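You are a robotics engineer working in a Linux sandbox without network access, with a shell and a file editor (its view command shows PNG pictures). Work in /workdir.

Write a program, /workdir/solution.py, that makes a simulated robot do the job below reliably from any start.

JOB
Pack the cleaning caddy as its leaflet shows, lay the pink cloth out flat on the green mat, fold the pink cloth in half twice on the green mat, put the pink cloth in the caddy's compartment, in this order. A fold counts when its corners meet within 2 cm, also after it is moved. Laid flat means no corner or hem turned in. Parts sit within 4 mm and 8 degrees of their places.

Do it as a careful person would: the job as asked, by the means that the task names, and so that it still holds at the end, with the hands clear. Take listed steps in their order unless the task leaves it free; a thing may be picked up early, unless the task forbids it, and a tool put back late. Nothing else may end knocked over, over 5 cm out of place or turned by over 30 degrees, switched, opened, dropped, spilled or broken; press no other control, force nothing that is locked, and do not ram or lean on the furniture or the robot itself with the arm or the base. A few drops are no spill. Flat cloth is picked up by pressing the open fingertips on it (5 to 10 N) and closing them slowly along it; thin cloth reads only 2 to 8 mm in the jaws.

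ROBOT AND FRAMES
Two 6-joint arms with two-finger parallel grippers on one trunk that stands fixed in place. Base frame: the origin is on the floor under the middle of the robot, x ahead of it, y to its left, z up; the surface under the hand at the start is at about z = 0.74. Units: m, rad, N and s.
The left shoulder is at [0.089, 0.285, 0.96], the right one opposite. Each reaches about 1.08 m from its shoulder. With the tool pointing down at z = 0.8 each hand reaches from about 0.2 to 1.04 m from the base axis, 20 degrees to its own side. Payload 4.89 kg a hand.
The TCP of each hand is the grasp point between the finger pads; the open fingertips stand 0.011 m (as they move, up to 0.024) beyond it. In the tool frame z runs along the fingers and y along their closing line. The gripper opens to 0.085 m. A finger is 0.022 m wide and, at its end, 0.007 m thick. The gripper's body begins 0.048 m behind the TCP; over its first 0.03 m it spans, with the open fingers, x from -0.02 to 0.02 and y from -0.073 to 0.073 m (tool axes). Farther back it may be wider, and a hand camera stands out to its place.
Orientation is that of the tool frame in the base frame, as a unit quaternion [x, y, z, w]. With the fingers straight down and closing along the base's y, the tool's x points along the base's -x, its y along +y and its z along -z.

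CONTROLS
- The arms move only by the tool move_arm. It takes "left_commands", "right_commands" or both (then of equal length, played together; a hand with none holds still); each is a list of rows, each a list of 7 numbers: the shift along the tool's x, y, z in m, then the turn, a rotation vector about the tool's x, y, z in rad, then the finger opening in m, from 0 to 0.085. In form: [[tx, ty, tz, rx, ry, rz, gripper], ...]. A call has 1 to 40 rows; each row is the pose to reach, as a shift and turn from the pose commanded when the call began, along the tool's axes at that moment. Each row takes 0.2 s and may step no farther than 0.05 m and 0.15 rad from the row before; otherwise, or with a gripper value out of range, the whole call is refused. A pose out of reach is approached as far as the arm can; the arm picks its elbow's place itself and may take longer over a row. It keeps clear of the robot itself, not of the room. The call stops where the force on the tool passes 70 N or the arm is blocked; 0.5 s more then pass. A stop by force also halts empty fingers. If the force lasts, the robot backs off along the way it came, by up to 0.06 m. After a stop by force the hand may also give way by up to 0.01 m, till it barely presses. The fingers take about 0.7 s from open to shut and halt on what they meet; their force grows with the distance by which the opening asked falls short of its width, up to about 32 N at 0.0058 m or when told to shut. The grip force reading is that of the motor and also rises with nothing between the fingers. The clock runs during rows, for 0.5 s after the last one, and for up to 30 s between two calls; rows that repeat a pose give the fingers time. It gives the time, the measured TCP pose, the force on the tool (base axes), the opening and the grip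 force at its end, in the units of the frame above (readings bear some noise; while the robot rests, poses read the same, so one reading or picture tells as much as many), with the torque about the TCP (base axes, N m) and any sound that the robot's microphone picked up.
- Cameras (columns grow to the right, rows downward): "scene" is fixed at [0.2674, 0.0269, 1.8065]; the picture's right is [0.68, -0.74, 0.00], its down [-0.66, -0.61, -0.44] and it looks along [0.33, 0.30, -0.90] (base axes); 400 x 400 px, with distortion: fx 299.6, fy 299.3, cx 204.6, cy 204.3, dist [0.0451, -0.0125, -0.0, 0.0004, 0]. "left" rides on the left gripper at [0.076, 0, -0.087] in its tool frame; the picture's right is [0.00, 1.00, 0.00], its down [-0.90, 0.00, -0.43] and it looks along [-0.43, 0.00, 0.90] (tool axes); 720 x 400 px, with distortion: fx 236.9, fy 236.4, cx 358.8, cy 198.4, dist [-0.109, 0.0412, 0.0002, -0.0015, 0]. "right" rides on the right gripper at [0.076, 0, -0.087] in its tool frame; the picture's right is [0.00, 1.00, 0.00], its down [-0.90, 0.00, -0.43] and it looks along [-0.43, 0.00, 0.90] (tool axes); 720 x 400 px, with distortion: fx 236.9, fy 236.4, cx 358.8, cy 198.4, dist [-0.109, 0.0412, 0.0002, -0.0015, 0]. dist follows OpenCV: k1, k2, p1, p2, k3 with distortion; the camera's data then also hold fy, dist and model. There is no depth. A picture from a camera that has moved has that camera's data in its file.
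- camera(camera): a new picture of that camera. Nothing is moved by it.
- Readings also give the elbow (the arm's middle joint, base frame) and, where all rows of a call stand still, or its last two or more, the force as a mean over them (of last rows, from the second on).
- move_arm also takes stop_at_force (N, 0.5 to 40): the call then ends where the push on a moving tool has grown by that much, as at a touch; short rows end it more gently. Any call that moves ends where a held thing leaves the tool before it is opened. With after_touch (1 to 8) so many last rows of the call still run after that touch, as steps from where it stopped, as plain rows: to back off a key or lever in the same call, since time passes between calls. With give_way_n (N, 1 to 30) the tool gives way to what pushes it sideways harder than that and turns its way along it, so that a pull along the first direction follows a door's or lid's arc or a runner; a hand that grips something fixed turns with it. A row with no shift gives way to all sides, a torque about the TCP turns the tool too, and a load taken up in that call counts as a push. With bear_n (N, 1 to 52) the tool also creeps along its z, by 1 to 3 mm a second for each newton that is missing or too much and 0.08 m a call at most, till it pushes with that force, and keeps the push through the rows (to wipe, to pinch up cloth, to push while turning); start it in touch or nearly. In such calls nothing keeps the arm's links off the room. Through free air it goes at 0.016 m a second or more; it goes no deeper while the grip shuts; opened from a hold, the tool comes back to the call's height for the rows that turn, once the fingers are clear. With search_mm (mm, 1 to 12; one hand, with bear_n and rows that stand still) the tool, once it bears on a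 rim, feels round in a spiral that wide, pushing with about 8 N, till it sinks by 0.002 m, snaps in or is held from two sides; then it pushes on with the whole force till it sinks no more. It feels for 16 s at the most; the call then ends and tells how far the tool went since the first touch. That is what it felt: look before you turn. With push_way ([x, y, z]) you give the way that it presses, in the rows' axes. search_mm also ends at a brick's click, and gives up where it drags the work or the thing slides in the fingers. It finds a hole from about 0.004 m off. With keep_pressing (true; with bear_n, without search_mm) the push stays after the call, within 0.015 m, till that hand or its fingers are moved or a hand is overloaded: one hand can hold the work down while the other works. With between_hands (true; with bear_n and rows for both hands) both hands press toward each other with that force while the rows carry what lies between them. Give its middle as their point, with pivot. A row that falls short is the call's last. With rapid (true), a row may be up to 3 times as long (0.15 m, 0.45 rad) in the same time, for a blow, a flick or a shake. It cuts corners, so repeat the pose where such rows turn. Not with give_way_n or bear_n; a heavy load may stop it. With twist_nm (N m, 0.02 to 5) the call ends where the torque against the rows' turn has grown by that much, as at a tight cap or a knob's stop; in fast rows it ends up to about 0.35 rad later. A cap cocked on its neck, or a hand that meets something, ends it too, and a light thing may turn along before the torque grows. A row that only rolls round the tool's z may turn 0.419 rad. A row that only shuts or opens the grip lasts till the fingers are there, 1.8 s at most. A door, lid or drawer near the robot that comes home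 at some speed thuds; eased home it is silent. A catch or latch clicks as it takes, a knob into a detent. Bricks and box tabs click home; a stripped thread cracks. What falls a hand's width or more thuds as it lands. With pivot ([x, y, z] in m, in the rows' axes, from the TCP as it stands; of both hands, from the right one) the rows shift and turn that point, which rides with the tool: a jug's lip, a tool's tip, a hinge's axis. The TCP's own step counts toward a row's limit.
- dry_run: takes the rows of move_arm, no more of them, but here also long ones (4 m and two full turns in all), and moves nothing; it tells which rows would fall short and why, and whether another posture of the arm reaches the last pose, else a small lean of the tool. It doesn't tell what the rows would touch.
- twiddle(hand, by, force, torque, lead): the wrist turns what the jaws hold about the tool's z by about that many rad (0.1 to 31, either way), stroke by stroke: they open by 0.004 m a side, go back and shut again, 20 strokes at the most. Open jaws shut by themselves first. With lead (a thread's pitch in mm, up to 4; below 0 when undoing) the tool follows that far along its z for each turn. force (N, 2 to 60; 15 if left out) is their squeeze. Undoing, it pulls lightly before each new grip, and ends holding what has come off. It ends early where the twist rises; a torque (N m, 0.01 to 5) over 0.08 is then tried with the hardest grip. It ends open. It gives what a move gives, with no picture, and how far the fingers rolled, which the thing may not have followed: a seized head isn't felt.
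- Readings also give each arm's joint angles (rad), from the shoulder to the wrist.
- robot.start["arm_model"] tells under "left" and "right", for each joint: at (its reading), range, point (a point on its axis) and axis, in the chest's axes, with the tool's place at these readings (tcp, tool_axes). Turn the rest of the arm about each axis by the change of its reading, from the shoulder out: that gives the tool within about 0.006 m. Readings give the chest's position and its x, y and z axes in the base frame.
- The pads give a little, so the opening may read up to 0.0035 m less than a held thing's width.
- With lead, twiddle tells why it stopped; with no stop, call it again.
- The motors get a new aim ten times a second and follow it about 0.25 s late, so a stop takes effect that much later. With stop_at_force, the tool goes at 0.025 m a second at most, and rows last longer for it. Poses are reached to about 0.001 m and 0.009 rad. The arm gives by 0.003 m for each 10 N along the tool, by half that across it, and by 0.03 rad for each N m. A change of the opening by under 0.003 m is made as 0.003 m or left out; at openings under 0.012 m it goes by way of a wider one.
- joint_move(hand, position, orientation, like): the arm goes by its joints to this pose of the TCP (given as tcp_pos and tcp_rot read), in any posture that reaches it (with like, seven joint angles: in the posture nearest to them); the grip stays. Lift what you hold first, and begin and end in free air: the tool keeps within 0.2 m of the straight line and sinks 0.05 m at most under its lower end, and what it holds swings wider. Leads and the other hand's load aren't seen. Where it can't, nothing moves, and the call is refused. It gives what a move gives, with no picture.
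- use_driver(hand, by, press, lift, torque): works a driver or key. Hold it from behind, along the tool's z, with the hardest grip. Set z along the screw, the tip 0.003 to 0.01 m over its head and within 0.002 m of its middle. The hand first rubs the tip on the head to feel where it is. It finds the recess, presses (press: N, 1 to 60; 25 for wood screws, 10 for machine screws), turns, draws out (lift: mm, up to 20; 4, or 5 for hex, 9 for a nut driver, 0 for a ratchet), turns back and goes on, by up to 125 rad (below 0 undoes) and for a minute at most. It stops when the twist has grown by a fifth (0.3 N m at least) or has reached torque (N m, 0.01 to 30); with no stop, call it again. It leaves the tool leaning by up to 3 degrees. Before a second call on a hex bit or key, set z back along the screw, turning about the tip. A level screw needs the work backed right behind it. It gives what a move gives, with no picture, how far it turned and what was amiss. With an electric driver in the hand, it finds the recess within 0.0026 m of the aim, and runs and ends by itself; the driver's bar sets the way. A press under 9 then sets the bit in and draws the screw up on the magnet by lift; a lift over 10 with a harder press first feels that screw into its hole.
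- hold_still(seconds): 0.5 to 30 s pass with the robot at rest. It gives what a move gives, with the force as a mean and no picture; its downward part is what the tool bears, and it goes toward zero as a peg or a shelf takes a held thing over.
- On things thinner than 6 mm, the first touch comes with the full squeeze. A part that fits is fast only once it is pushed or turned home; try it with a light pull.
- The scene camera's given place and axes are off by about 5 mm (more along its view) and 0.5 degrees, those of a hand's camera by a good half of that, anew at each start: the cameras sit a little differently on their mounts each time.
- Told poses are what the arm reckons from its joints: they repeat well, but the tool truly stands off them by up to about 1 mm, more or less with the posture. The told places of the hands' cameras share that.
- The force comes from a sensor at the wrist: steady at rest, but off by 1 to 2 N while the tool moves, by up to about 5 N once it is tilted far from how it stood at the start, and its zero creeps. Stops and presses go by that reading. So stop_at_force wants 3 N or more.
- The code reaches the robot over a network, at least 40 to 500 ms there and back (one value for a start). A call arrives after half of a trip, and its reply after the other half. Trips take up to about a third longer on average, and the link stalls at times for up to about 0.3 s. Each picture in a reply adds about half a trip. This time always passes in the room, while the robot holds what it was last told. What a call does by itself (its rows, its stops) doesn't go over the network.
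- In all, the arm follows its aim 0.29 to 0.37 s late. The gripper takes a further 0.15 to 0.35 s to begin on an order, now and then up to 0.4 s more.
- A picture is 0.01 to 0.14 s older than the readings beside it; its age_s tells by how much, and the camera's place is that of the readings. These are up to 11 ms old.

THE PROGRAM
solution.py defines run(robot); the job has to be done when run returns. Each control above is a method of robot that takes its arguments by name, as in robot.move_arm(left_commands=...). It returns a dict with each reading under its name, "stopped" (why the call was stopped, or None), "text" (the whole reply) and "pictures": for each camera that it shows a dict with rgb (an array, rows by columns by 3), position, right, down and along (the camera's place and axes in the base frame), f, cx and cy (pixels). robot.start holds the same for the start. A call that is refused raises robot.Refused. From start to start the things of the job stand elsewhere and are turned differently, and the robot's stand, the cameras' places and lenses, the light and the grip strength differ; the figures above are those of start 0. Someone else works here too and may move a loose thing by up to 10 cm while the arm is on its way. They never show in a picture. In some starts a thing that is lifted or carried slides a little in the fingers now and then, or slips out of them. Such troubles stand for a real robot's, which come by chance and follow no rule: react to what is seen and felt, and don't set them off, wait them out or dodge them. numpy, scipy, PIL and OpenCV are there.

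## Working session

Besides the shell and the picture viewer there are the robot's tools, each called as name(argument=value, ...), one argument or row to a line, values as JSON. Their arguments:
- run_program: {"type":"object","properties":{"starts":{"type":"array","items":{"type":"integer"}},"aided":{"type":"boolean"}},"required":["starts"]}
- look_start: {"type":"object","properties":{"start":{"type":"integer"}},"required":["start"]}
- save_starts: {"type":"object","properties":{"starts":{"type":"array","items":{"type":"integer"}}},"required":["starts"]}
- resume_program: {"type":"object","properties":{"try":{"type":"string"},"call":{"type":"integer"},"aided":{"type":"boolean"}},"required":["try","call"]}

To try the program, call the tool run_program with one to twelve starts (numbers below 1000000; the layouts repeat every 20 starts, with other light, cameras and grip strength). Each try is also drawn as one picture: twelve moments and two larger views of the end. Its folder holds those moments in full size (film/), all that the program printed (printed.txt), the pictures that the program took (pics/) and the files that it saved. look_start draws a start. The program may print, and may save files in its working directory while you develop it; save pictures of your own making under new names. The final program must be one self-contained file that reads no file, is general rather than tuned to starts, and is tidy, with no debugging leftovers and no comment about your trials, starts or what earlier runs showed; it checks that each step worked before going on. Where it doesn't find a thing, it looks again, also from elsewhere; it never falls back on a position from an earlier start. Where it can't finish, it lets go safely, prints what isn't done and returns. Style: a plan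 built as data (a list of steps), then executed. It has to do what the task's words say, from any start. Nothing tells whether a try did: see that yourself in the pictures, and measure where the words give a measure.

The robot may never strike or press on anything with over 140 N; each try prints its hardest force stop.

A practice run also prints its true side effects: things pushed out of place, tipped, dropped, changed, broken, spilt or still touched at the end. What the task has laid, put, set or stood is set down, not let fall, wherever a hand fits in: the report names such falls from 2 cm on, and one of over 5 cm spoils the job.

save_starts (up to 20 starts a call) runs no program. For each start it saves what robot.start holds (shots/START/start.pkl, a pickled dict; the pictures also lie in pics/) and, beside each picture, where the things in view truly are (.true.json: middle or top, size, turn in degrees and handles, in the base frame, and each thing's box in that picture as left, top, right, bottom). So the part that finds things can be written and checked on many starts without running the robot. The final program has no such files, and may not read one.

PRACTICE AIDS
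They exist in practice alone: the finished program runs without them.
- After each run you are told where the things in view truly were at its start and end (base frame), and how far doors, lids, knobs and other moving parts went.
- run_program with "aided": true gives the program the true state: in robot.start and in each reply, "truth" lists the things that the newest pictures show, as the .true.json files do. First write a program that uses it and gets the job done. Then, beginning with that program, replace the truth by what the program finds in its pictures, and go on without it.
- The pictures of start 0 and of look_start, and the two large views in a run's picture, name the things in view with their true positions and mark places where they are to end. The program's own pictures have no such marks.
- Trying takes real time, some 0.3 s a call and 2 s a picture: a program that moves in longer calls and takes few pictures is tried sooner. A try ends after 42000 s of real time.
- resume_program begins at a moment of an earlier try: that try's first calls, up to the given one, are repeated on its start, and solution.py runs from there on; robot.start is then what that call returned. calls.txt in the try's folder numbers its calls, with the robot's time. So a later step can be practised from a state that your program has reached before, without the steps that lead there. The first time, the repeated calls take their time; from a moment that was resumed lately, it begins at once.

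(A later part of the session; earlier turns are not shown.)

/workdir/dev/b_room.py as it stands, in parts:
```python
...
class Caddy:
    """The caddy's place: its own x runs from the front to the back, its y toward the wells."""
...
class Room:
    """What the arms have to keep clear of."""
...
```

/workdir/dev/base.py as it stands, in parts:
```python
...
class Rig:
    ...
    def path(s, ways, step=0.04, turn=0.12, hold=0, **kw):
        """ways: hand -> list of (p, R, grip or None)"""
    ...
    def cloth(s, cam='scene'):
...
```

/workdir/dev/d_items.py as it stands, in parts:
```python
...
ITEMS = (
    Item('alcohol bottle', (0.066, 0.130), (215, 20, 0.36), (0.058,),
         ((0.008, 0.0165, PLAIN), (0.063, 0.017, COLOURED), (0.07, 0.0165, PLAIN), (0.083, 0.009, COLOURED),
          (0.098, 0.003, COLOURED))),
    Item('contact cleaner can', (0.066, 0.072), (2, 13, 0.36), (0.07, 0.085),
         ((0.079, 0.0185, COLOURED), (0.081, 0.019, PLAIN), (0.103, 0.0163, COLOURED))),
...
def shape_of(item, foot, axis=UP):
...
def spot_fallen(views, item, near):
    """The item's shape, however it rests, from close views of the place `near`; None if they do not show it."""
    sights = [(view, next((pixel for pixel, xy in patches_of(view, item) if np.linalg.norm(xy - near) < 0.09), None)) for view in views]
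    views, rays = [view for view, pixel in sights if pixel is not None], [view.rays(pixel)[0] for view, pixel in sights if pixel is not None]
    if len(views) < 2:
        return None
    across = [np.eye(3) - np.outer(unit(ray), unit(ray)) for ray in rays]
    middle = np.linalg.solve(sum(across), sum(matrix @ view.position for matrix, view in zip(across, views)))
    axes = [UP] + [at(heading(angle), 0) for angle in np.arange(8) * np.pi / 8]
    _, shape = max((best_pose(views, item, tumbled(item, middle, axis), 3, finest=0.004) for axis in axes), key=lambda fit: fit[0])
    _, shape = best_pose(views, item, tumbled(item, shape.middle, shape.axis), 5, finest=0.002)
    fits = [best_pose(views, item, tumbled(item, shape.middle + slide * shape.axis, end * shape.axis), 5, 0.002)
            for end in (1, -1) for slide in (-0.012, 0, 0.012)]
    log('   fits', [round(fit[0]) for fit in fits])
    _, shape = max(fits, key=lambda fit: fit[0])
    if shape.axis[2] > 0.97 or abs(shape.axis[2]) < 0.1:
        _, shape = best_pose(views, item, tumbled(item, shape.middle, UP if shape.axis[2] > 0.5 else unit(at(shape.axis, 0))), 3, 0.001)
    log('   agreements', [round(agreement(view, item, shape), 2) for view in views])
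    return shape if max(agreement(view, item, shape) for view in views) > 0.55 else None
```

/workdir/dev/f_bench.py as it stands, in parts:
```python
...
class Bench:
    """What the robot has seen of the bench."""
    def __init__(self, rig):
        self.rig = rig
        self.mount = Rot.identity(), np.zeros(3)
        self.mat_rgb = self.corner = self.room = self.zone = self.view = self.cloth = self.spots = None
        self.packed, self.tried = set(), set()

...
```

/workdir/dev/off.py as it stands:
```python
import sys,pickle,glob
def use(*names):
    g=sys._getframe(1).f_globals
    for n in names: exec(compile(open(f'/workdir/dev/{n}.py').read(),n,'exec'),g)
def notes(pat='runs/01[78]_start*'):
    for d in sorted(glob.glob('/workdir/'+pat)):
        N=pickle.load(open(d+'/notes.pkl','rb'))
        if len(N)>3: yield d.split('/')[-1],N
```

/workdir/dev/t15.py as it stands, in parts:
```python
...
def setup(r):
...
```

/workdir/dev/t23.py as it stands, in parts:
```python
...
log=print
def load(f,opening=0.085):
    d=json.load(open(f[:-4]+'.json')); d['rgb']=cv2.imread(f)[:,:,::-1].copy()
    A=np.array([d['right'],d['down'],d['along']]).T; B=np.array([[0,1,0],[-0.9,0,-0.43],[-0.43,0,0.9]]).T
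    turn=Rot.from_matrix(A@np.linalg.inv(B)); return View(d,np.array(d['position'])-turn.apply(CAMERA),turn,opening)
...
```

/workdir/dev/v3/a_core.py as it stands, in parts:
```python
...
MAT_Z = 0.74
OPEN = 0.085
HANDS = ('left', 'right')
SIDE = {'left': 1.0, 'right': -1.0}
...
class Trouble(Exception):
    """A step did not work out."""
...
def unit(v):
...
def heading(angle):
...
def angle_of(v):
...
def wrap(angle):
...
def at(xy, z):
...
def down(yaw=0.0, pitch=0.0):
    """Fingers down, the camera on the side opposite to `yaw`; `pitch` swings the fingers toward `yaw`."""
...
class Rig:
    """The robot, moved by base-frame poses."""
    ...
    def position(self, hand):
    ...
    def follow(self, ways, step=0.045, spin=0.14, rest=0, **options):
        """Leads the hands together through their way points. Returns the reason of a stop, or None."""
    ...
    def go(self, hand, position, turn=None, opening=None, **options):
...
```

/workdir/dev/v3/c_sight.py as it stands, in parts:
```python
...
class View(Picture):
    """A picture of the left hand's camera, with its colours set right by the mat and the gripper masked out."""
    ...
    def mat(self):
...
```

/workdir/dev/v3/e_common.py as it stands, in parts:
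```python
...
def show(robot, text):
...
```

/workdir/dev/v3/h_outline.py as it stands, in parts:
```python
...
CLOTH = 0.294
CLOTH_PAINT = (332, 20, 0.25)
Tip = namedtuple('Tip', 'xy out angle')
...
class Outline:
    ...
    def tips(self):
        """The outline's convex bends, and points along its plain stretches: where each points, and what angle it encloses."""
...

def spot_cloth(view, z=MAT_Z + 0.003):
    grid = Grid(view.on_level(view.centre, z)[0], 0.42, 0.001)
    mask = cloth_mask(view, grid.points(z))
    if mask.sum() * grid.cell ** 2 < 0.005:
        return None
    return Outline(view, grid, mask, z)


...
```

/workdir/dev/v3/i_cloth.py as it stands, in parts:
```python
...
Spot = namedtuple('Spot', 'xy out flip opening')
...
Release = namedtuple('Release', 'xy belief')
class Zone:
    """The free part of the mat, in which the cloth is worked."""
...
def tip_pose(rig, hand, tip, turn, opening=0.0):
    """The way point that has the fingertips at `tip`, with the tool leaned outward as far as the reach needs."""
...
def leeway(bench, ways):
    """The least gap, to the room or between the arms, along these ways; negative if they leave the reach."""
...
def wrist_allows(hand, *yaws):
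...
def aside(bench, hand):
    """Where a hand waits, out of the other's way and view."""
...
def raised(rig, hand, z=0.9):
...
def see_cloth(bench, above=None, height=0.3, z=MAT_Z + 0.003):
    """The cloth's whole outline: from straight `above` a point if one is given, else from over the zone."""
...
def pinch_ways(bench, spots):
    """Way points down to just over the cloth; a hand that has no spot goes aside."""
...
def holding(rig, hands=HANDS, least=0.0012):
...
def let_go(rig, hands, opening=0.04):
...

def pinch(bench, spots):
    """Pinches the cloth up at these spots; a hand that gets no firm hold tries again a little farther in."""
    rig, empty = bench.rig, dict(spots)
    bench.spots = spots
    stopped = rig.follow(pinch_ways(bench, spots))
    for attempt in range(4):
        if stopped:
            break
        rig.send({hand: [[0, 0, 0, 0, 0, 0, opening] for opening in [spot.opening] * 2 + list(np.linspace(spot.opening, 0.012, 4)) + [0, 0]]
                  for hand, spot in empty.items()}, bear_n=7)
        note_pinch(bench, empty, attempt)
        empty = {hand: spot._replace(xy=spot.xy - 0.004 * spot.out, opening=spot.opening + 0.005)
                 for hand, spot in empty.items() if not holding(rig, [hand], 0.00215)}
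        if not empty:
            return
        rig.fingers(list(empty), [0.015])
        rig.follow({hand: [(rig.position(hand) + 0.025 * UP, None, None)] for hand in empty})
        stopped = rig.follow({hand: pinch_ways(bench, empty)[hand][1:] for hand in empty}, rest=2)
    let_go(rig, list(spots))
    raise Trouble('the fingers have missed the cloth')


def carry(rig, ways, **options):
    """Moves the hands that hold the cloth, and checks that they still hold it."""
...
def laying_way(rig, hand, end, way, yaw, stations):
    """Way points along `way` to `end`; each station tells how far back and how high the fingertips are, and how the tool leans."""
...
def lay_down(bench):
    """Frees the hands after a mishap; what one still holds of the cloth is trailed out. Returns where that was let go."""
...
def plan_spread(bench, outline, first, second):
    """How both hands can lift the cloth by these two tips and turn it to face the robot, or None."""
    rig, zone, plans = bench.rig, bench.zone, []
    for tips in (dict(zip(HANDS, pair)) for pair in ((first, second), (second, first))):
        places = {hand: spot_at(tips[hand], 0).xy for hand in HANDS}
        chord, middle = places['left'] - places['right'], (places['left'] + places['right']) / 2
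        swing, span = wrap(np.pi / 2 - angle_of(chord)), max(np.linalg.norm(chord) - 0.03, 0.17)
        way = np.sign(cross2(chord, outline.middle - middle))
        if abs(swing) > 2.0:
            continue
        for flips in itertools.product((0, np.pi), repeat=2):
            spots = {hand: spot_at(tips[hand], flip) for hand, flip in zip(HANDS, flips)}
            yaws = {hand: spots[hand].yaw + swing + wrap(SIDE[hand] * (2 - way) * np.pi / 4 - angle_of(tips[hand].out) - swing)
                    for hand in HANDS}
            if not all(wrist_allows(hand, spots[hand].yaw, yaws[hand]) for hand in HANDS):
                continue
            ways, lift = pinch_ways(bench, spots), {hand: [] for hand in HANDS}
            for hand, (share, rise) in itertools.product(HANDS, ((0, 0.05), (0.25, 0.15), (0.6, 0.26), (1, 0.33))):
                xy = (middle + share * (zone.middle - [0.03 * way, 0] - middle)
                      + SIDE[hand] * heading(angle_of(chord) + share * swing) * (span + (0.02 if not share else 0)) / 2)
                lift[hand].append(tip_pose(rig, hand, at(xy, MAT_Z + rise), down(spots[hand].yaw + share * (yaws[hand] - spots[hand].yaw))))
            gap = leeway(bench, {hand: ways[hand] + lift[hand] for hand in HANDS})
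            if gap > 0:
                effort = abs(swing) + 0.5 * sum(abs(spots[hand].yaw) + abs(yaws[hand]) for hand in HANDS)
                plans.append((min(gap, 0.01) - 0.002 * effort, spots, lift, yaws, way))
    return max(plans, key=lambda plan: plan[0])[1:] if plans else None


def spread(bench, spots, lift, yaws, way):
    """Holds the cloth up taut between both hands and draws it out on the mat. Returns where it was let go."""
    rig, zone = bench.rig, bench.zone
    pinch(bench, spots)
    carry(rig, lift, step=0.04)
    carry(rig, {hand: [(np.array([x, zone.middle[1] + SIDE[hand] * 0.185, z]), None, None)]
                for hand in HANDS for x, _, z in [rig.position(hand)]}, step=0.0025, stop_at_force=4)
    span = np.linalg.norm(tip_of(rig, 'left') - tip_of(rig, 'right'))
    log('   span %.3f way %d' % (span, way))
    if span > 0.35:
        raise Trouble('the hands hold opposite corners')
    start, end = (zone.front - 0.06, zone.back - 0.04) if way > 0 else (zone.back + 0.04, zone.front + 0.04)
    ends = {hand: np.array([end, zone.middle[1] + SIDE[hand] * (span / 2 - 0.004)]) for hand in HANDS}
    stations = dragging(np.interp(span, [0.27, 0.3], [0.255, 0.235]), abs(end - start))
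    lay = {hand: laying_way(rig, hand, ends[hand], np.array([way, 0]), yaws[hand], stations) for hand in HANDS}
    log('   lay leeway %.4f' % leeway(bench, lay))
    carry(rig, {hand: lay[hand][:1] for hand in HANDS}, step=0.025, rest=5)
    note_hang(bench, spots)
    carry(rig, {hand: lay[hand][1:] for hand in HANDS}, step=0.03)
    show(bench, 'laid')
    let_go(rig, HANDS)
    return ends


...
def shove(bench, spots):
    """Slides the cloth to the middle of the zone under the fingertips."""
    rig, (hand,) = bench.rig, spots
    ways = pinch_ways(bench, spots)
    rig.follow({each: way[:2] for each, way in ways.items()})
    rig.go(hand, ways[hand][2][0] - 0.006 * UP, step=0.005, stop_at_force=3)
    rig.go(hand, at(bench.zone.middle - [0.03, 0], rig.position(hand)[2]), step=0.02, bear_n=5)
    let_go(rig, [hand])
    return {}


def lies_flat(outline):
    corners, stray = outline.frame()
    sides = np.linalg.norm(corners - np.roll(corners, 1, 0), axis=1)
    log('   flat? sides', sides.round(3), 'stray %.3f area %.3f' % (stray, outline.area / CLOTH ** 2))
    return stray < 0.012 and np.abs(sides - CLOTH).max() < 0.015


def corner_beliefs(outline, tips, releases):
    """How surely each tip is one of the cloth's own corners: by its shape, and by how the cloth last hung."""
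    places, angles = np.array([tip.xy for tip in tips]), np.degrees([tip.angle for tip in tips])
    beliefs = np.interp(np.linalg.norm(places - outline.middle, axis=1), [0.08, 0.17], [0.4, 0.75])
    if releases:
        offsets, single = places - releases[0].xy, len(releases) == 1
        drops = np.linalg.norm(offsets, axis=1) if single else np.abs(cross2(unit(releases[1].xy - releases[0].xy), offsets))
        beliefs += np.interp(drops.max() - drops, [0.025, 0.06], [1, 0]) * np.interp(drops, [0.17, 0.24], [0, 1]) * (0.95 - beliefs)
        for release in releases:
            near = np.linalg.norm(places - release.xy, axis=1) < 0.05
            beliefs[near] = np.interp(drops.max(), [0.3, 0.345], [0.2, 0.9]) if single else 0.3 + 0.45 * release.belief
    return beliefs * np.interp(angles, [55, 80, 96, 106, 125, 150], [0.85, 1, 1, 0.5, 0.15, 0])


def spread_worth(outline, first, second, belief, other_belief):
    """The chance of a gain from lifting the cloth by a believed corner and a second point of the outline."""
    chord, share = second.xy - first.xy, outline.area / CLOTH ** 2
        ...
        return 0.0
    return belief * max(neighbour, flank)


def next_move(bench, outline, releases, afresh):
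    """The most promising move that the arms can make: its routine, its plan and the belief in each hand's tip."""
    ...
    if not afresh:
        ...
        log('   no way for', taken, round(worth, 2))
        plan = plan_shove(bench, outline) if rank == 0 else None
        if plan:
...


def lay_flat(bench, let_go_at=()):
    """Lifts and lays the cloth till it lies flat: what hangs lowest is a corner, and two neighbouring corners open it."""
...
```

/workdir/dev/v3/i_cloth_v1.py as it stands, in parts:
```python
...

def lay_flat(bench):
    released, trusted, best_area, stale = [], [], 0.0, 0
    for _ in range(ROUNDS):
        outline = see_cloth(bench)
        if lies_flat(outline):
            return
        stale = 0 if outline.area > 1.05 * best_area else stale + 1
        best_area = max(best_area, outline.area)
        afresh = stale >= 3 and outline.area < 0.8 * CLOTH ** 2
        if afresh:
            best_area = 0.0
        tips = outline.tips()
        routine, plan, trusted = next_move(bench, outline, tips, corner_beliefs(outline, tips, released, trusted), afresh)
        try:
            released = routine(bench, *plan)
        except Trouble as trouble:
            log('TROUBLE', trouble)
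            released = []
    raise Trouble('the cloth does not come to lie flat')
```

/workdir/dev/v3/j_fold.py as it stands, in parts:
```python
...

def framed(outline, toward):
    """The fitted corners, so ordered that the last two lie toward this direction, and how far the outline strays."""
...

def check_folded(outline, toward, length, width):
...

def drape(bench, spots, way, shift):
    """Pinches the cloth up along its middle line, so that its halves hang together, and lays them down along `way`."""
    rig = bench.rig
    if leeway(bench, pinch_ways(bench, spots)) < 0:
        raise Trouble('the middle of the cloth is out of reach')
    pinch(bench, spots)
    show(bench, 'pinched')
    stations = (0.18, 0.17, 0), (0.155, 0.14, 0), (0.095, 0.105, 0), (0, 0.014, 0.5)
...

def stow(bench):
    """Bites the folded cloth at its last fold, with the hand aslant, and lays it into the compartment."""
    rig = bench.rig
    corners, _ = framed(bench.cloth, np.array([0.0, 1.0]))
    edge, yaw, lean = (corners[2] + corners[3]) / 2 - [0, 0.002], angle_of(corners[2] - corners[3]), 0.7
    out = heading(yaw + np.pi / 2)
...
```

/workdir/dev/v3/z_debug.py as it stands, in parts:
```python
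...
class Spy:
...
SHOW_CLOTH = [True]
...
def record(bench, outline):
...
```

View /workdir/my/a.png

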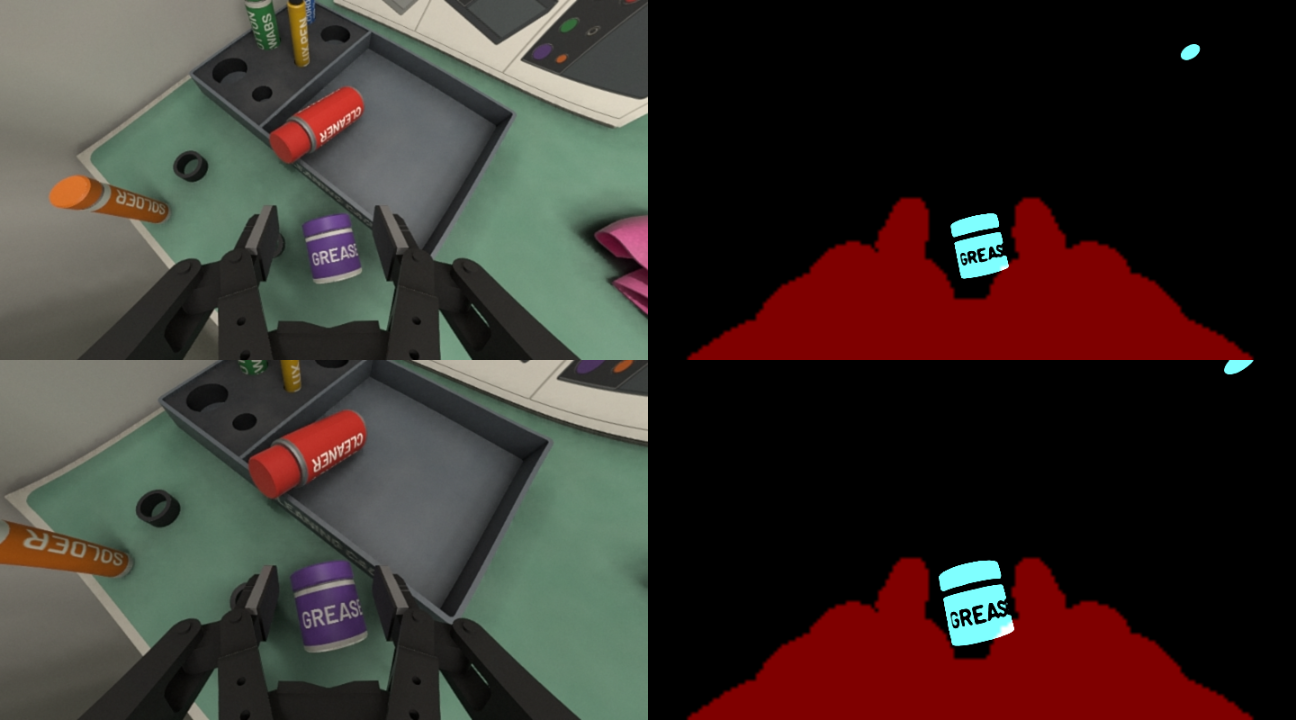

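```bash
cd /workdir; sed -i 's/def load(f,opening=0.085)/def load(f,opening=0.085+0*1)/' dev/t23.py; python3 dev/t23.py runs/022_start222 grease "(0.57,0.36)" 240 243 237 | cat
python3 - <<'EOF'
def sub(f,a,b,n=1):
    s=open(f).read(); assert s.count(a)>=1,(f,a); open(f,'w').write(s.replace(a,b,n))
f='dev/h_outline.py'
sub(f,'''

def spot_cloth''','''
    def corners(self):
        """The outermost points toward the frame's corners."""
        frame, _ = self.frame()
        return self.line[np.argmax(self.line @ (frame - np.roll(frame, 2, 0)).T, axis=0)]

    def nearest(self, xy):
        return self.line[np.argmin(np.linalg.norm(self.line - xy, axis=1))]


def spot_cloth''')
f='dev/i_cloth.py'
sub(f,'''                effort = abs(swing) + 0.5''','''                effort = abs(swing) - 2 * way + 0.5''')
sub(f,'''    """Holds the cloth up taut between both hands and draws it out on the mat. Returns where it was let go."""''',
'''    """Holds the cloth up taut between both hands and draws it out on the mat. Returns where it was let go.

    Going forward it is drawn over the bench's front edge, which turns out whatever is tucked under.
    """''')
sub(f,'''    start, end = (zone.front - 0.06, zone.back - 0.04) if way > 0 else (zone.back + 0.04, zone.front + 0.04)
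''','''    start, end = (zone.front - 0.07, zone.back - 0.04) if way > 0 else (zone.back + 0.04, zone.front + 0.04)
''')
sub(f,'''    lay = {hand: laying_way(rig, hand, ends[hand], np.array([way, 0])''','''    if way > 0:
        stations = stations[0], (end - start, 0.11, 0), (end - start - 0.11, 0.06, 0), stations[-1]
    lay = {hand: laying_way(rig, hand, ends[hand], np.array([way, 0])''')
sub(f,'''def lies_flat(outline):
    corners, stray = outline.frame()
    sides = np.linalg.norm(corners - np.roll(corners, 1, 0), axis=1)
    log('   flat? sides', sides.round(3), 'stray %.3f area %.3f' % (stray, outline.area / CLOTH ** 2))
    return stray < 0.012 and np.abs(sides - CLOTH).max() < 0.015
''','''def plan_smooth(bench, outline):
    """Strokes, each of both hands away from each other, across the lines along which the cloth falls short."""
    corners = outline.corners()
    edges = [outline.nearest(xy) for xy in (corners + np.roll(corners, -1, 0)) / 2]
    strokes = []
    for ends, full, inset in [(edges[k::2], CLOTH, 0.022) for k in (0, 1)] + [(corners[k::2], DIAGONAL, 0.04) for k in (0, 1)]:
        lack, out, plans = full - np.linalg.norm(ends[0] - ends[1]), unit(ends[0] - ends[1]), []
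        for hands, flips in itertools.product((HANDS, HANDS[::-1]) if 0.007 < lack < 0.055 else (), itertools.product((0, np.pi), repeat=2)):
            spots = {hand: Spot(end - inset * side * out, side * out, flip, 0.03) for hand, end, side, flip in zip(hands, ends, (1, -1), flips)}
            if all(wrist_allows(hand, spot.yaw) for hand, spot in spots.items()):
                gap = leeway(bench, pinch_ways(bench, spots))
                plans += [(min(gap, 0.01) - 0.002 * sum(abs(spot.yaw) for spot in spots.values()), spots)] if gap > 0 else []
        log('   stroke lack %.3f' % lack, len(plans))
        if plans:
            strokes.append((max(plans, key=lambda plan: plan[0])[1], lack / 2 + 0.012))
    return (strokes,) if strokes else None


def smooth(bench, strokes):
    """Draws the rucks out of a cloth that is nearly flat, under the fingertips."""
    rig = bench.rig
    for spots, length in strokes:
        rig.follow({hand: [raised(rig, hand, 0.84), aside(bench, hand)] for hand in HANDS} if crossing(bench, spots) else {hand: [raised(rig, hand, 0.84)] for hand in HANDS})
        rig.follow(pinch_ways(bench, spots))
        rig.follow({hand: [(rig.position(hand) + at(share * length * spot.out, 0), None, None) for share in (0, 0, 0, 1, 1)]
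                    for hand, spot in spots.items()}, step=0.008, bear_n=4)
        show(bench, 'stroked')
    rig.follow({hand: [raised(rig, hand)] for hand in HANDS})
    return {}


def shortfalls(corners):
    """For each corner, by how much its distances to the other three fall short of the flat cloth's."""
    return sum(np.maximum(full - np.linalg.norm(corners - np.roll(corners, k, 0), axis=1), 0) for k, full in ((1, CLOTH), (2, DIAGONAL), (3, CLOTH)))


def flatness(outline):
    """By how much the outline misses that of the flat cloth, at its worst."""
    frame, stray = outline.frame()
    sides = np.linalg.norm(frame - np.roll(frame, 1, 0), axis=1)
    log('   flat? sides', sides.round(3), 'stray %.3f area %.3f' % (stray, outline.area / CLOTH ** 2), shortfalls(outline.corners()).round(3))
    return max(1.25 * stray, np.abs(sides - CLOTH).max(), CLOTH - outline.area / CLOTH)
''')
sub(f,'''    if releases:
        offsets''','''    if outline.area > 0.78 * CLOTH ** 2:
        corners = outline.corners()
        lacks = shortfalls(corners)
        distances = np.linalg.norm(places[:, None] - corners, axis=-1)
        beliefs = np.interp(lacks - lacks.min(), [0, 0.08], [0.95, 0.45])[distances.argmin(1)] * np.where(distances.min(1) < 0.025, 1, 0.2)
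    elif releases:
        offsets''')
sub(f,'''    return belief * max(neighbour, flank)''','''    backward = abs(angle_of(first.xy + chord / 2 - outline.middle)) > 1.95
    return belief * max(neighbour, flank) * (0.6 if backward and share > 0.78 else 1)''')
s=open(f).read(); i=s.index("def lay_flat(")
s=s[:i]+'''def lay_flat(bench):
    """Lifts and lays the cloth till it lies flat: what hangs lowest is a corner, and two neighbouring corners open it."""
    releases, idle, best, smoothed = [Release(xy, 0.5) for xy in bench.let_go_at.values()], 0, 0.0, 0
    for _ in range(ROUNDS):
        outline = bench.cloth = see_cloth(bench)
        if flatness(outline) < (0.008, 0.011, 0.015)[smoothed]:
            return
        nearly = outline.area > 0.8 * CLOTH ** 2 and outline.frame()[1] < 0.03 and smoothed < (2 if outline.area > 0.9 * CLOTH ** 2 else 1)
        routine, plan, held = smooth, nearly and plan_smooth(bench, outline), {}
        smoothed = smoothed + 1 if plan else 0
        if not plan:
            idle = 0 if outline.area > best + 0.004 else idle + 1
            best = max(best, outline.area)
            routine, plan, held = next_move(bench, outline, releases, idle >= (2 if best < 0.7 * CLOTH ** 2 else 4))
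        log('   MOVE', routine.__name__)
        try:
            places = routine(bench, *plan)
        except Trouble as trouble:
            log('TROUBLE', trouble)
            places = lay_down(bench)
        releases = [Release(xy, held.get(hand, 0.5)) for hand, xy in places.items()]
        if len(places) < 2 and not smoothed:
            best = 0.0
    raise Trouble('the cloth does not come to lie flat')
'''
s=s.replace('''        rig.follow({hand: [raised(rig, hand, 0.84), aside(bench, hand)] for hand in HANDS} if crossing(bench, spots) else {hand: [raised(rig, hand, 0.84)] for hand in HANDS})
        rig.follow(pinch_ways(bench, spots))
''','''        ways = pinch_ways(bench, spots)
        direct = {hand: [raised(rig, hand, 0.82)] + ways[hand][1:] for hand in HANDS}
        rig.follow(direct if leeway(bench, direct) > 0 and rig.position('left')[2] < 0.82
                   else {hand: [raised(rig, hand), aside(bench, hand)] + ways[hand] for hand in HANDS})
''')
open(f,'w').write(s)
sub('dev/h_outline.py',"CLOTH_PAINT =","DIAGONAL = 0.41\nCLOTH_PAINT =")
sub('dev/f_bench.py',"self.packed, self.tried = set(), set()","self.packed, self.tried, self.let_go_at = set(), set(), {}")
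EOF
python3 - <<'EOF'
import sys; sys.path.insert(0,'/workdir/dev')
from off import *
use('a_core','b_room','c_sight','d_items','h_outline')
import os
for d in sorted(glob.glob('/workdir/runs/0[01]*')): print(d[-12:],[f for f in os.listdir(d) if f.endswith('pkl')],end='; ')
for d,n in (('022_start219',198),('022_start212',196),('022_start221',179)):
    r=[r for r in pickle.load(open('/workdir/runs/%s/cloth.pkl'%d,'rb')) if r['n']==n][0]
    v=View(r['pic'],r['tcp'],Rot.from_quat(r['quat']),r['width']); o=spot_cloth(v); c=o.corners(); t=np.array(r['truth']['own_corners'])
    D=lambda c:np.r_[np.linalg.norm(c-np.roll(c,1,0),axis=1),np.linalg.norm(c[:2]-c[2:],axis=1)].round(3)
    print('\n',D(c),D(t),o.area/CLOTH**2,r['truth']['lies_open'])
EOF
grep -h TRUE runs/009_start19/log.txt | tail -3 | cut -c1-200; grep -h "cloth \[" runs/009_start19/log.txt | tail -2 | cut -c1-200;  sed -n 40,48p runs/009_start19/calls.txt | cut -c1-150
```

```text
   fits [6538, 7383, 7379, 3465, 6402, 6504]
   agreements [0.77, 0.79, 0.65]
[0.5668 0.3414 0.7647] [ 0.608  0.787 -0.106] 10.552408218383789
s/002_start1 []; s/003_start0 []; s/004_start0 []; /004_start10 []; s/005_start8 []; /006_start19 []; /007_start11 []; /007_start14 []; /007_start19 []; /007_start39 []; /008_start19 []; /009_start19 []; /010_start19 []; /011_start19 []; /012_start19 []; /013_start19 []; /014_start19 []; /015_start19 []; /016_start19 []; s/017_start0 ['notes.pkl']; s/017_start3 ['notes.pkl']; s/018_start1 ['notes.pkl']; /018_start12 ['notes.pkl']; /018_start13 ['notes.pkl']; s/018_start2 ['notes.pkl']; s/018_start5 ['notes.pkl']; s/018_start6 ['notes.pkl']; s/018_start7 ['notes.pkl']; s/018_start9 ['notes.pkl']; 019_start104 []; 019_start105 []; 019_start111 []; 019_start115 []; 019_start117 []; 019_start118 [];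 
 [0.284 0.285 0.29  0.287 0.405 0.405] [0.29  0.288 0.287 0.284 0.41  0.403] 0.9646003342401437 0.96

 [0.291 0.288 0.282 0.28  0.399 0.408] [0.285 0.295 0.291 0.286 0.413 0.405] 0.9569511756660314 0.96

 [0.284 0.279 0.282 0.273 0.394 0.396] [0.284 0.285 0.281 0.29  0.404 0.402] 0.9261410602618001 0.93
#12 pic scene cloth [[0.435, 0.111, 1.026], [0.419, 0.101, 0.785], [0.4, -0.182, 0.793], [0.421, -0.171, 1.039]] open 0.13 top 1.039
#17 pic left cloth [[0.742, 0.106, 0.741], [0.455, 0.116, 0.744], [0.453, -0.177, 0.741], [0.735, -0.175, 0.744]] open 0.95 top 0.753
40 105.4 s camera
41 109.5 s move_arm
42 111.2 s move_arm
43 113.2 s move_arm
44 115.6 s move_arm
45 115.8 s camera
```

```bash
cd /workdir; python3 - <<'EOF'
def sub(f,a,b,n=1):
    s=open(f).read(); assert s.count(a)>=1,(f,a); open(f,'w').write(s.replace(a,b,n))
sub('dev/d_items.py',"abs(shape.axis[2]) < 0.1:","abs(shape.axis[2]) * item.height < 0.008:")
f='dev/i_cloth.py'
sub(f,'''        ways = pinch_ways(bench, spots)
        direct = {hand: [raised(rig, hand, 0.82)] + ways[hand][1:] for hand in HANDS}
        rig.follow(direct if leeway(bench, direct) > 0 and rig.position('left')[2] < 0.82
                   else {hand: [raised(rig, hand), aside(bench, hand)] + ways[hand] for hand in HANDS})
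''','''        if leeway(bench, pinch_ways(bench, spots)) < 0:
            rig.follow({hand: [aside(bench, hand)] for hand in HANDS})
        rig.follow(pinch_ways(bench, spots))
''')
sub(f,'''        show(bench, 'stroked')
    rig.follow({hand: [raised(rig, hand)] for hand in HANDS})
''','''        show(bench, 'stroked')
        rig.follow({hand: [raised(rig, hand, 0.86)] for hand in HANDS})
''')
sub(f,"def pinch(bench, spots):","def pinch(bench, spots, least=0.00215):")
sub(f,"holding(rig, [hand], 0.00215)","holding(rig, [hand], least)")
f='dev/j_fold.py'; s=open(f).read()
i=s.index("def drape("); j=s.index("def stow(")
s=s[:i]+'''def plan_drape(bench, ends, inset, opening, ways):
    """How both hands can pinch the line between these ends, lift it and lay it down along one of these ways; or None."""
    rig, plans = bench.rig, []
    for (left, right), way, flips in itertools.product((ends, ends[::-1]), ways, itertools.product((0, np.pi), repeat=2)):
        across, middle, half = unit(left - right), (left + right) / 2, np.linalg.norm(left - right) / 2 - inset
        spots = {hand: Spot(middle + half * SIDE[hand] * across, SIDE[hand] * across, flip, opening) for hand, flip in zip(HANDS, flips)}
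        for swing in wrap(angle_of(way) - angle_of(across) + np.array([-0.5, 0.5]) * np.pi):
            if abs(swing) > 2.0 or not all(wrist_allows(hand, spot.yaw, spot.yaw + swing) for hand, spot in spots.items()):
                continue
            lift, lay = {}, {}
            for hand, spot in spots.items():
                lift[hand] = [tip_pose(rig, hand, at(middle + share * (bench.zone.middle - 0.1 * way - middle)
                                                     + half * SIDE[hand] * heading(angle_of(across) + share * swing), MAT_Z + 0.17),
                                       down(spot.yaw + share * swing)) for share in np.linspace(0, 1, 2 + int(abs(swing) / 0.28))]
                end = bench.zone.middle + 0.08 * way + half * SIDE[hand] * heading(angle_of(across) + swing)
                lay[hand] = laying_way(rig, hand, end, way, spot.yaw + swing, DRAPING)
            gap = leeway(bench, {hand: approach + lift[hand] + lay[hand] for hand, approach in pinch_ways(bench, spots).items()})
            if gap > -0.035:
                plans.append((min(gap, 0.01) - 0.001 * sum(abs(spot.yaw) for spot in spots.values()), spots, lift, lay, way))
    log('   drapes', [round(plan[0], 3) for plan in plans])
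    return max(plans, key=lambda plan: plan[0])[1:] if plans else None


def drape(bench, plan, least, layers):
    """Lifts the cloth by its middle line, so that its halves hang together, and lays them down. Returns the fold's side."""
    if not plan:
        raise Trouble('the middle of the cloth is out of reach')
    spots, lift, lay, way = plan
    pinch(bench, spots, least)
    show(bench, 'pinched')
    carry(bench.rig, lift, step=0.03, rest=4)
    show(bench, 'hang')
    carry(bench.rig, lay, step=0.025, rest=1)
    let_go(bench.rig, HANDS, 0.03)
    show(bench, 'folded')
    bench.cloth = see_cloth(bench, bench.zone.middle, 0.32 - 0.025 * layers, MAT_Z + 0.002 * layers)
    return way


def fold_once(bench):
    corners, _ = framed(bench.cloth, heading(0))
    ends = (corners[0] + corners[3]) / 2, (corners[1] + corners[2]) / 2
    way = drape(bench, plan_drape(bench, ends, 0.018, 0.04, heading(np.array([-0.5, 0.5]) * np.pi).T), 0.00215, 2)
    check_folded(bench.cloth, way, CLOTH / 2, CLOTH)


def fold_again(bench):
    corners, _ = framed(bench.cloth, heading(0))
    ends = (corners[0] + corners[3]) / 2, (corners[1] + corners[2]) / 2
    way = drape(bench, plan_drape(bench, ends, 0.015, 0.045, [heading(np.pi)]), 0.003, 4)
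    check_folded(bench.cloth, way, CLOTH / 2, CLOTH / 2)


'''+s[j:]
s=s.replace("def framed(","DRAPING = (0.155, 0.14, 0), (0.095, 0.105, 0), (0, 0.014, 0.5)\n\n\ndef framed(",1)
s=s.replace('''    corners, _ = framed(bench.cloth, np.array([0.0, 1.0]))
    edge, yaw, lean = (corners[2] + corners[3]) / 2 - [0, 0.002], angle_of''','''    corners, _ = framed(bench.cloth, heading(np.pi))
    edge, yaw, lean = (corners[2] + corners[3]) / 2 + [0.002, 0], angle_of''')
open(f,'w').write(s)
EOF
cat dev/t15.py
```

```text
import sys,os; sys.path.insert(0,'/workdir/dev'); os.chdir('/tmp')
from off import *
use('a_core','b_room','c_sight','d_items','f_bench','g_pack','h_outline','i_cloth','j_fold','z_debug')
log=lambda *a: print(*a) if any(k in str(a[0]) for k in ('CHOICE','lanes','leeway','no way')) else None
class Fake:
    def __init__(s,tcp):
        s.start={'arm_model':MODEL,'chest position':[0,0,0.96],'chest axes':np.eye(3),'left_tcp_pos':tcp,'left_tcp_rot':[0,1,0,0],'right_tcp_pos':[0.4369,-0.279,1.06],'right_tcp_rot':[0,1,0,0],'left_grip_width':0.085,'right_grip_width':0.085}; s.n=0; s.truth={}
    def move_arm(s,**kw):
        r=dict(s.start); r['stopped']=None
        for h in HANDS:
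            if h+'_commands' in kw:
                rows=np.array(kw[h+'_commands']); assert len(rows)<=40
                if kw.get('stop_at_force')==4: rows=rows[:8]; r['stopped']='force'
                d=np.diff(np.r_[np.zeros((1,3)),rows[:,:3]],axis=0); assert np.linalg.norm(d,axis=1).max()<=(0.15 if kw.get('rapid') else 0.05)
                Rr=Rot.from_quat(r[h+'_tcp_rot']); r[h+'_tcp_pos']=np.array(r[h+'_tcp_pos'])+Rr.apply(rows[-1,:3]); r[h+'_tcp_rot']=(Rr*Rot.from_rotvec(rows[-1,3:6])).as_quat(); r[h+'_grip_width']=max(rows[-1,6],0.003)
        s.start=r; return r
def setup(r):
    rig=Rig(Fake(r['tcp'])); bench=Bench(rig); z=r['zone']; bench.corner=np.array([z['front'],z['left']+0.357]); bench.room=Room(bench.corner[1]+0.021,z['front']+float(os.environ.get('BACK',0.39))); bench.room.things['caddy']=Caddy((z['front']+0.253,z['left']+0.165),0)
    for item in ITEMS: bench.room.things[item.name]=bench.seat_of(item)
    bench.zone=Zone(z['front'],bench.room.boards_x,z['right'],z['left']); rig.robot.truth={'pink cloth':r['truth']}
    bench.view=View(r['pic'],r['tcp'],Rot.from_quat(r['quat']),r['width']); return bench
if __name__=='__main__':
  for a in sys.argv[1:]:
    d,ks=a.split(':'); R=pickle.load(open(glob.glob('/workdir/runs/*'+d+'/cloth.pkl')[-1],'rb'))
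    for k in ks.split(','):
        r=R[int(k)]; bench=setup(r); o=spot_cloth(bench.view); record(bench,o)
        t=time.time(); routine,plan,held=next_move(bench,o,[],False); print(d,k,'front %.2f'%bench.zone.front,routine.__name__,{h:round(float(b),2) for h,b in held.items()},round(time.time()-t,1),'s')
        try: routine(bench,*plan)
        except Trouble as e: print(e)
```

```bash
cd /workdir; cat > dev/t24.py <<'EOF'
import sys; sys.path.insert(0,'/workdir/dev')
import t15; from t15 import *
t15.log=print
def fake_see(bench,above=None,height=0.3,z=0):
    rig=bench.rig; rig.follow({'left':[raised(rig,'left'),(at(bench.zone.middle,1.0),down(),OPEN)],'right':[raised(rig,'right'),aside(bench,'right')]})
    class O:
        def frame(s): return bench.zone.middle+np.array([[-1,-1],[1,-1],[1,1],[-1,1]])*[0.147,0.0735],0.0
    return O()
t15.see_cloth=fake_see; t15.show=lambda *a:None; t15.note_pinch=lambda *a:None; t15.check_folded=lambda *a:None
for d,n in (('022_start219',198),('022_start212',196),('022_start221',179),('022_start216',217),('022_start214',195),('022_start222',312),('022_start215',216)):
    r=[r for r in pickle.load(open('/workdir/runs/%s/cloth.pkl'%d,'rb')) if r['n']==n][0]
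    bench=setup(r); o=bench.cloth=spot_cloth(bench.view); record(bench,o) if 0 else None; print('==',d,'front %.2f mid'%bench.zone.front,bench.zone.middle.round(2),flatness(o))
    t=time.time(); p=plan_smooth(bench,o); print('smooth',p and [({h:round(s.yaw,1) for h,s in sp.items()},round(l,3)) for sp,l in p[0]],round(time.time()-t,1))
    t15.note_choice=lambda bench,tips,beliefs,taken,w: print('  choice',[(tips[i].xy.round(2).tolist(),round(beliefs[i],2)) for i in taken],round(w,2),'true',np.array(r['truth']['own_corners'])[:,:2].round(2).tolist())
    m=next_move(bench,o,[],False); print(m[0].__name__, m[1][-1] if m[0].__name__=='spread' else '')
    if n in (198,196,179,217):
        t=time.time(); fold_once(bench); fold_again(bench); print(round(time.time()-t,1))
EOF
python3 dev/t24.py 2>&1 | grep -v 'stroke lack' | cut -c1-200
```

```text
   flat? sides [0.285 0.287 0.295 0.289] stray 0.004 area 0.965 [0.024 0.017 0.017 0.022]
== 022_start219 front 0.41 mid [ 0.59 -0.02] 0.010407501733397773
smooth None 0.0
  choice [([0.71, 0.11], np.float64(0.95)), ([0.7, -0.17], np.float64(0.95))] 0.9 true [[0.71, -0.18], [0.71, 0.11], [0.43, 0.12], [0.42, -0.16]]
spread 1.0
   drapes [0.007, 0.007, 0.007, 0.007]
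   drapes [np.float64(-0.026), np.float64(-0.033), np.float64(-0.033), np.float64(-0.01)]
Traceback (most recent call last):
  File "/workdir/dev/t24.py", line 17, in <module>
    t=time.time(); fold_once(bench); fold_again(bench); print(round(time.time()-t,1))
                                     ~~~~~~~~~~^^^^^^^
  File "j_fold", line 72, in fold_again
  File "j_fold", line 51, in drape
  File "i_cloth", line 126, in pinch
t15.Trouble: the fingers have missed the cloth
```

```bash
cd /workdir; sed -i 's/max(rows\[-1,6\],0.003)/max(rows[-1,6],0.0035)/' dev/t15.py; python3 dev/t24.py 2>&1 | grep -v 'stroke lack' | sed 's/np.float64//g' | cut -c1-200; python3 - <<'EOF'
import json,glob
f=glob.glob('/workdir/shots/19/**/*scene*.true.json',recursive=True)[0]; T=json.load(open(f))
T=T if isinstance(T,list) else T.get('things',T)
for t in T: print(t['name'],t.get('centre') or t.get('middle') or t.get('top'))
EOF
grep -h zone runs/022_start219/log.txt; tail -4 runs/009_start19/log.txt | cut -c1-220
```

```text
   flat? sides [0.285 0.287 0.295 0.289] stray 0.004 area 0.965 [0.024 0.017 0.017 0.022]
== 022_start219 front 0.41 mid [ 0.59 -0.02] 0.010407501733397773
smooth None 0.1
  choice [([0.71, 0.11], (0.95)), ([0.7, -0.17], (0.95))] 0.9 true [[0.71, -0.18], [0.71, 0.11], [0.43, 0.12], [0.42, -0.16]]
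spread 1.0
   drapes [0.007, 0.007, 0.007, 0.007]
   drapes [(-0.026), (-0.033), (-0.033), (-0.01)]
4.7
   flat? sides [0.294 0.29  0.285 0.281] stray 0.005 area 0.957 [0.02  0.02  0.037 0.018]
== 022_start212 front 0.35 mid [0.53 0.13] 0.012656354354186827
smooth [({'left': -0.1, 'right': -0.1}, (0.016)), ({'right': 0.7, 'left': 0.7}, (0.018))] 0.5
  choice [([0.72, -0.01], (0.94)), ([0.43, 0.02], (0.93))] 0.88 true [[0.46, 0.31], [0.43, 0.02], [0.72, -0.01], [0.74, 0.27]]
spread 1.0
   drapes [0.007, 0.007, 0.007, 0.007]
   drapes [(-0.026), (-0.033), (-0.033), (-0.01)]
3.2
   flat? sides [0.288 0.287 0.283 0.275] stray 0.010 area 0.926 [0.041 0.041 0.049 0.045]
== 022_start221 front 0.46 mid [0.64 0.03] 0.021714528283030776
smooth [({'right': 1.5, 'left': 1.5}, (0.016)), ({'left': -0.1, 'right': -0.1}, (0.018)), ({'right': -0.9, 'left': -0.9}, (0.019))] 0.7
   no way for (22, 11) 0.84
shove 
   drapes [0.007, 0.007, 0.007, 0.007]
   drapes [(-0.026), (-0.033), (-0.033), (-0.01)]
4.1
   flat? sides [0.281 0.279 0.263 0.297] stray 0.008 area 0.903 [0.049 0.056 0.048 0.038]
== 022_start216 front 0.50 mid [0.68 0.08] 0.03148731710333136
smooth [({'right': 0.1, 'left': 0.1}, (0.024)), ({'left': -0.7, 'right': -0.7}, (0.02)), ({'right': 0.9, 'left': 0.9}, (0.02))] 1.3
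  choice [([0.78, 0.25], (0.95)), ([0.8, -0.04], (0.89))] 0.85 true [[0.53, -0.06], [0.8, -0.04], [0.78, 0.25], [0.5, 0.22]]
spread 1.0
   drapes [0.007, 0.007, 0.007, 0.007]
   drapes [(-0.026), (-0.033), (-0.033), (-0.01)]
6.5
   flat? sides [0.28  0.287 0.291 0.263] stray 0.027 area 0.897 [0.071 0.047 0.103 0.083]
== 022_start214 front 0.35 mid [0.53 0.13] 0.03316864580058338
smooth [({'left': -0.0, 'right': -0.0}, (0.02)), ({'right': 0.8, 'left': 0.8}, (0.032)), ({'right': -0.8, 'left': -0.8}, (0.021))] 1.0
  choice [([0.65, -0.02], (0.95)), ([0.37, -0.01], (0.8))] 0.76 true [[0.65, -0.02], [0.37, -0.02], [0.37, 0.25], [0.6, 0.24]]
spread 1.0
   flat? sides [0.284 0.279 0.277 0.297] stray 0.047 area 0.911 [0.068 0.084 0.113 0.012]
== 022_start222 front 0.46 mid [0.64 0.03] 0.05835558034441643
smooth [({'right': 0.0, 'left': 0.0}, (0.02)), ({'left': -0.9, 'right': -0.9}, (0.035))] 0.3
  choice [([0.47, 0.17], (0.6)), ([0.76, 0.18], (0.95))] 0.57 true [[0.76, 0.18], [0.47, 0.17], [0.47, -0.11], [0.7, -0.05]]
spread 1.0
   flat? sides [0.3   0.29  0.274 0.228] stray 0.023 area 0.847 [0.07  0.057 0.118 0.069]
== 022_start215 front 0.45 mid [ 0.63 -0.02] 0.06612031569359225
smooth [({'right': 1.5, 'left': 1.5}, (0.017)), ({'left': -0.2, 'right': -0.2}, (0.029)), ({'right': 0.7, 'left': 0.7}, (0.034))] 0.7
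   no way for (19, 10) 0.36
shove 
alcohol bottle [0.504, 0.42, 0.789]
contact cleaner can [0.488, 0.181, 0.792]
swab tube [0.46, 0.535, 0.785]
flux pen [0.483, 0.339, 0.799]
grease pot [0.463, 0.277, 0.765]
solder tube [0.44, 0.449, 0.783]
pink cloth [0.655, -0.044, 0.758]
green mat [0.748, -0.062, 0.74]
caddy's compartment [0.66, 0.323, 0.745]
direction contact pad [0.473, -0.3, 0.75]
cleaning caddy [0.66, 0.385, 0.755]
menu key [0.723, -0.265, 0.747]
direction key [0.663, -0.315, 0.747]
front shell [0.563, -0.365, 0.752]
menu key [0.723, -0.315, 0.747]
button contact pad [0.473, -0.375, 0.75]
== find_zone
zone {'front': np.float64(0.40599999999999997), 'back': np.float64(0.7713940270355107), 'right': np.float64(-0.2560625562971715), 'left': np.float64(0.2199374437028285), 'middle': array([ 0.586     , -0.01806256])}
#15 t=113.2 l[0.7152, 0.0949, 0.851] F[0.4, -0.3, -0.2] w0.0848 r[0.7076, -0.1479, 0.8523] F[0.2, -0.6, 0.0] w0.0851  (14s)
#16 t=115.6 l[0.5705, -0.0009, 1.0798] F[0.6, -0.6, -0.2] w0.0848 r[0.4504, -0.29, 1.0292] F[0.2, -0.6, 0.3] w0.0851  (9s)
#17 pic left cloth [[0.742, 0.106, 0.741], [0.455, 0.116, 0.744], [0.453, -0.177, 0.741], [0.735, -0.175, 0.744]] open 0.95 top 0.753
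   sides  [0.287 0.293 0.282 0.281]
```

```bash
cd /workdir; python3 - <<'EOF'
def sub(f,a,b,n=1):
    s=open(f).read(); assert s.count(a)>=1,(f,a); open(f,'w').write(s.replace(a,b,n))
f='dev/i_cloth.py'
sub(f,"(zone.front - 0.07, zone.back - 0.04) if way > 0 else (zone.back + 0.04, zone.front + 0.04)","(zone.front - 0.07, zone.front + 0.33) if way > 0 else (zone.back + 0.04, zone.front + 0.05)")
sub(f,"if rank == 0 else None","if rank == (6 if outline.area > 0.78 * CLOTH ** 2 else 0) else None")
EOF
cat > dev/r4.py <<'EOF'
def setup19(robot):
    rig = Rig(robot); SHOW_CLOTH[0] = False
    bench = Bench(rig); bench.corner = np.array([0.406, 0.577]); bench.room = Room(0.598, 0.775); bench.room.things['caddy'] = Caddy((0.66, 0.385), 0)
    for item, xy in zip(ITEMS, [(0.504, 0.42), (0.488, 0.181), (0.46, 0.535), (0.483, 0.339), (0.463, 0.277), (0.44, 0.449)]): bench.room.things[item.name] = shape_of(item, at(xy, MAT_Z))
    bench.zone = Zone(0.406, 0.775, -0.25, 0.17)
    return bench
def run(robot):
    robot = Spy(robot); bench = setup19(robot); rig = bench.rig
    outline = see_cloth(bench); flatness(outline)
    plan = plan_smooth(bench, outline)
    if plan: smooth(bench, *plan); outline = see_cloth(bench); flatness(outline)
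    bench.cloth = outline
    for step in (fold_once, fold_again, stow):
        try: log('==', step.__name__); step(bench)
        except Trouble as e: log('TROUBLE', e); print('TROUBLE', step.__name__, e); break
    print('clock', robot.clock)
EOF
dev/mk.sh h_outline.py i_cloth.py j_fold.py z_debug.py r4.py
```

```text
(no output)
```

resume_program(
  try="runs/009_start19",
  call=45,
  aided=true,
)

```text
start 19: the program ran to its end; ended at 228 s after 45 calls; force stops 0; side effects: none; picture: runs/023_start19/film.png
truly, at the start (base frame, m): alcohol bottle middle [0.504, 0.42, 0.789], turned -70.0 degrees; contact cleaner can middle [0.488, 0.181, 0.792], turned -43.0 degrees; swab tube middle [0.46, 0.535, 0.785], turned 162.0 degrees; flux pen middle [0.483, 0.339, 0.799], turned -90.0 degrees; grease pot middle [0.463, 0.277, 0.765], turned -107.0 degrees; solder tube middle [0.44, 0.449, 0.783], turned -91.0 degrees; pink cloth middle [0.655, -0.044, 0.758], its own corners [[0.617, -0.074, 0.741], [0.6, 0.005, 0.75], [0.568, -0.04, 0.752], [0.794, -0.105, 0.753]], 25% lying open; green mat top [0.748, -0.062, 0.74], turned 90.0 degrees; caddy's compartment top [0.66, 0.323, 0.745], turned 90.0 degrees; direction contact pad middle [0.473, -0.3, 0.75], turned -90.0 degrees; cleaning caddy middle [0.66, 0.385, 0.755], turned -90.0 degrees; menu key middle [0.723, -0.265, 0.747], turned -90.0 degrees; direction key middle [0.663, -0.315, 0.747], turned -90.0 degrees; front shell middle [0.563, -0.365, 0.752], turned -90.0 degrees; menu key middle [0.723, -0.315, 0.747], turned -90.0 degrees; button contact pad middle [0.473, -0.375, 0.75], turned -90.0 degrees
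truly, at the end (base frame, m): alcohol bottle middle [0.504, 0.42, 0.789], turned -70.0 degrees; contact cleaner can middle [0.488, 0.181, 0.792], turned -43.0 degrees; swab tube middle [0.46, 0.535, 0.785], turned 162.0 degrees; flux pen middle [0.483, 0.339, 0.799], turned -90.0 degrees; grease pot middle [0.463, 0.277, 0.765], turned -107.0 degrees; solder tube middle [0.44, 0.449, 0.783], turned -91.0 degrees; pink cloth middle [0.665, 0.325, 0.749], its own corners [[0.719, 0.401, 0.748], [0.731, 0.394, 0.748], [0.738, 0.394, 0.748], [0.738, 0.394, 0.756]], 26% lying open; green mat top [0.748, -0.062, 0.74], turned 90.0 degrees; caddy's compartment top [0.66, 0.323, 0.745], turned 90.0 degrees; leaflet middle [0.886, 0.23, 0.873], turned -91.0 degrees; cleaning caddy middle [0.66, 0.385, 0.755], turned -90.0 degrees; button contact pad middle [0.473, -0.375, 0.75], turned -90.0 degrees; direction contact pad middle [0.473, -0.3, 0.75], turned -90.0 degrees; menu contact pad middle [0.473, -0.445, 0.75], turned -90.0 degrees; front shell middle [0.563, -0.365, 0.752], turned -90.0 degrees; pad circuit board middle [0.473, -0.58, 0.753], turned -90.0 degrees
clock 227.8
```

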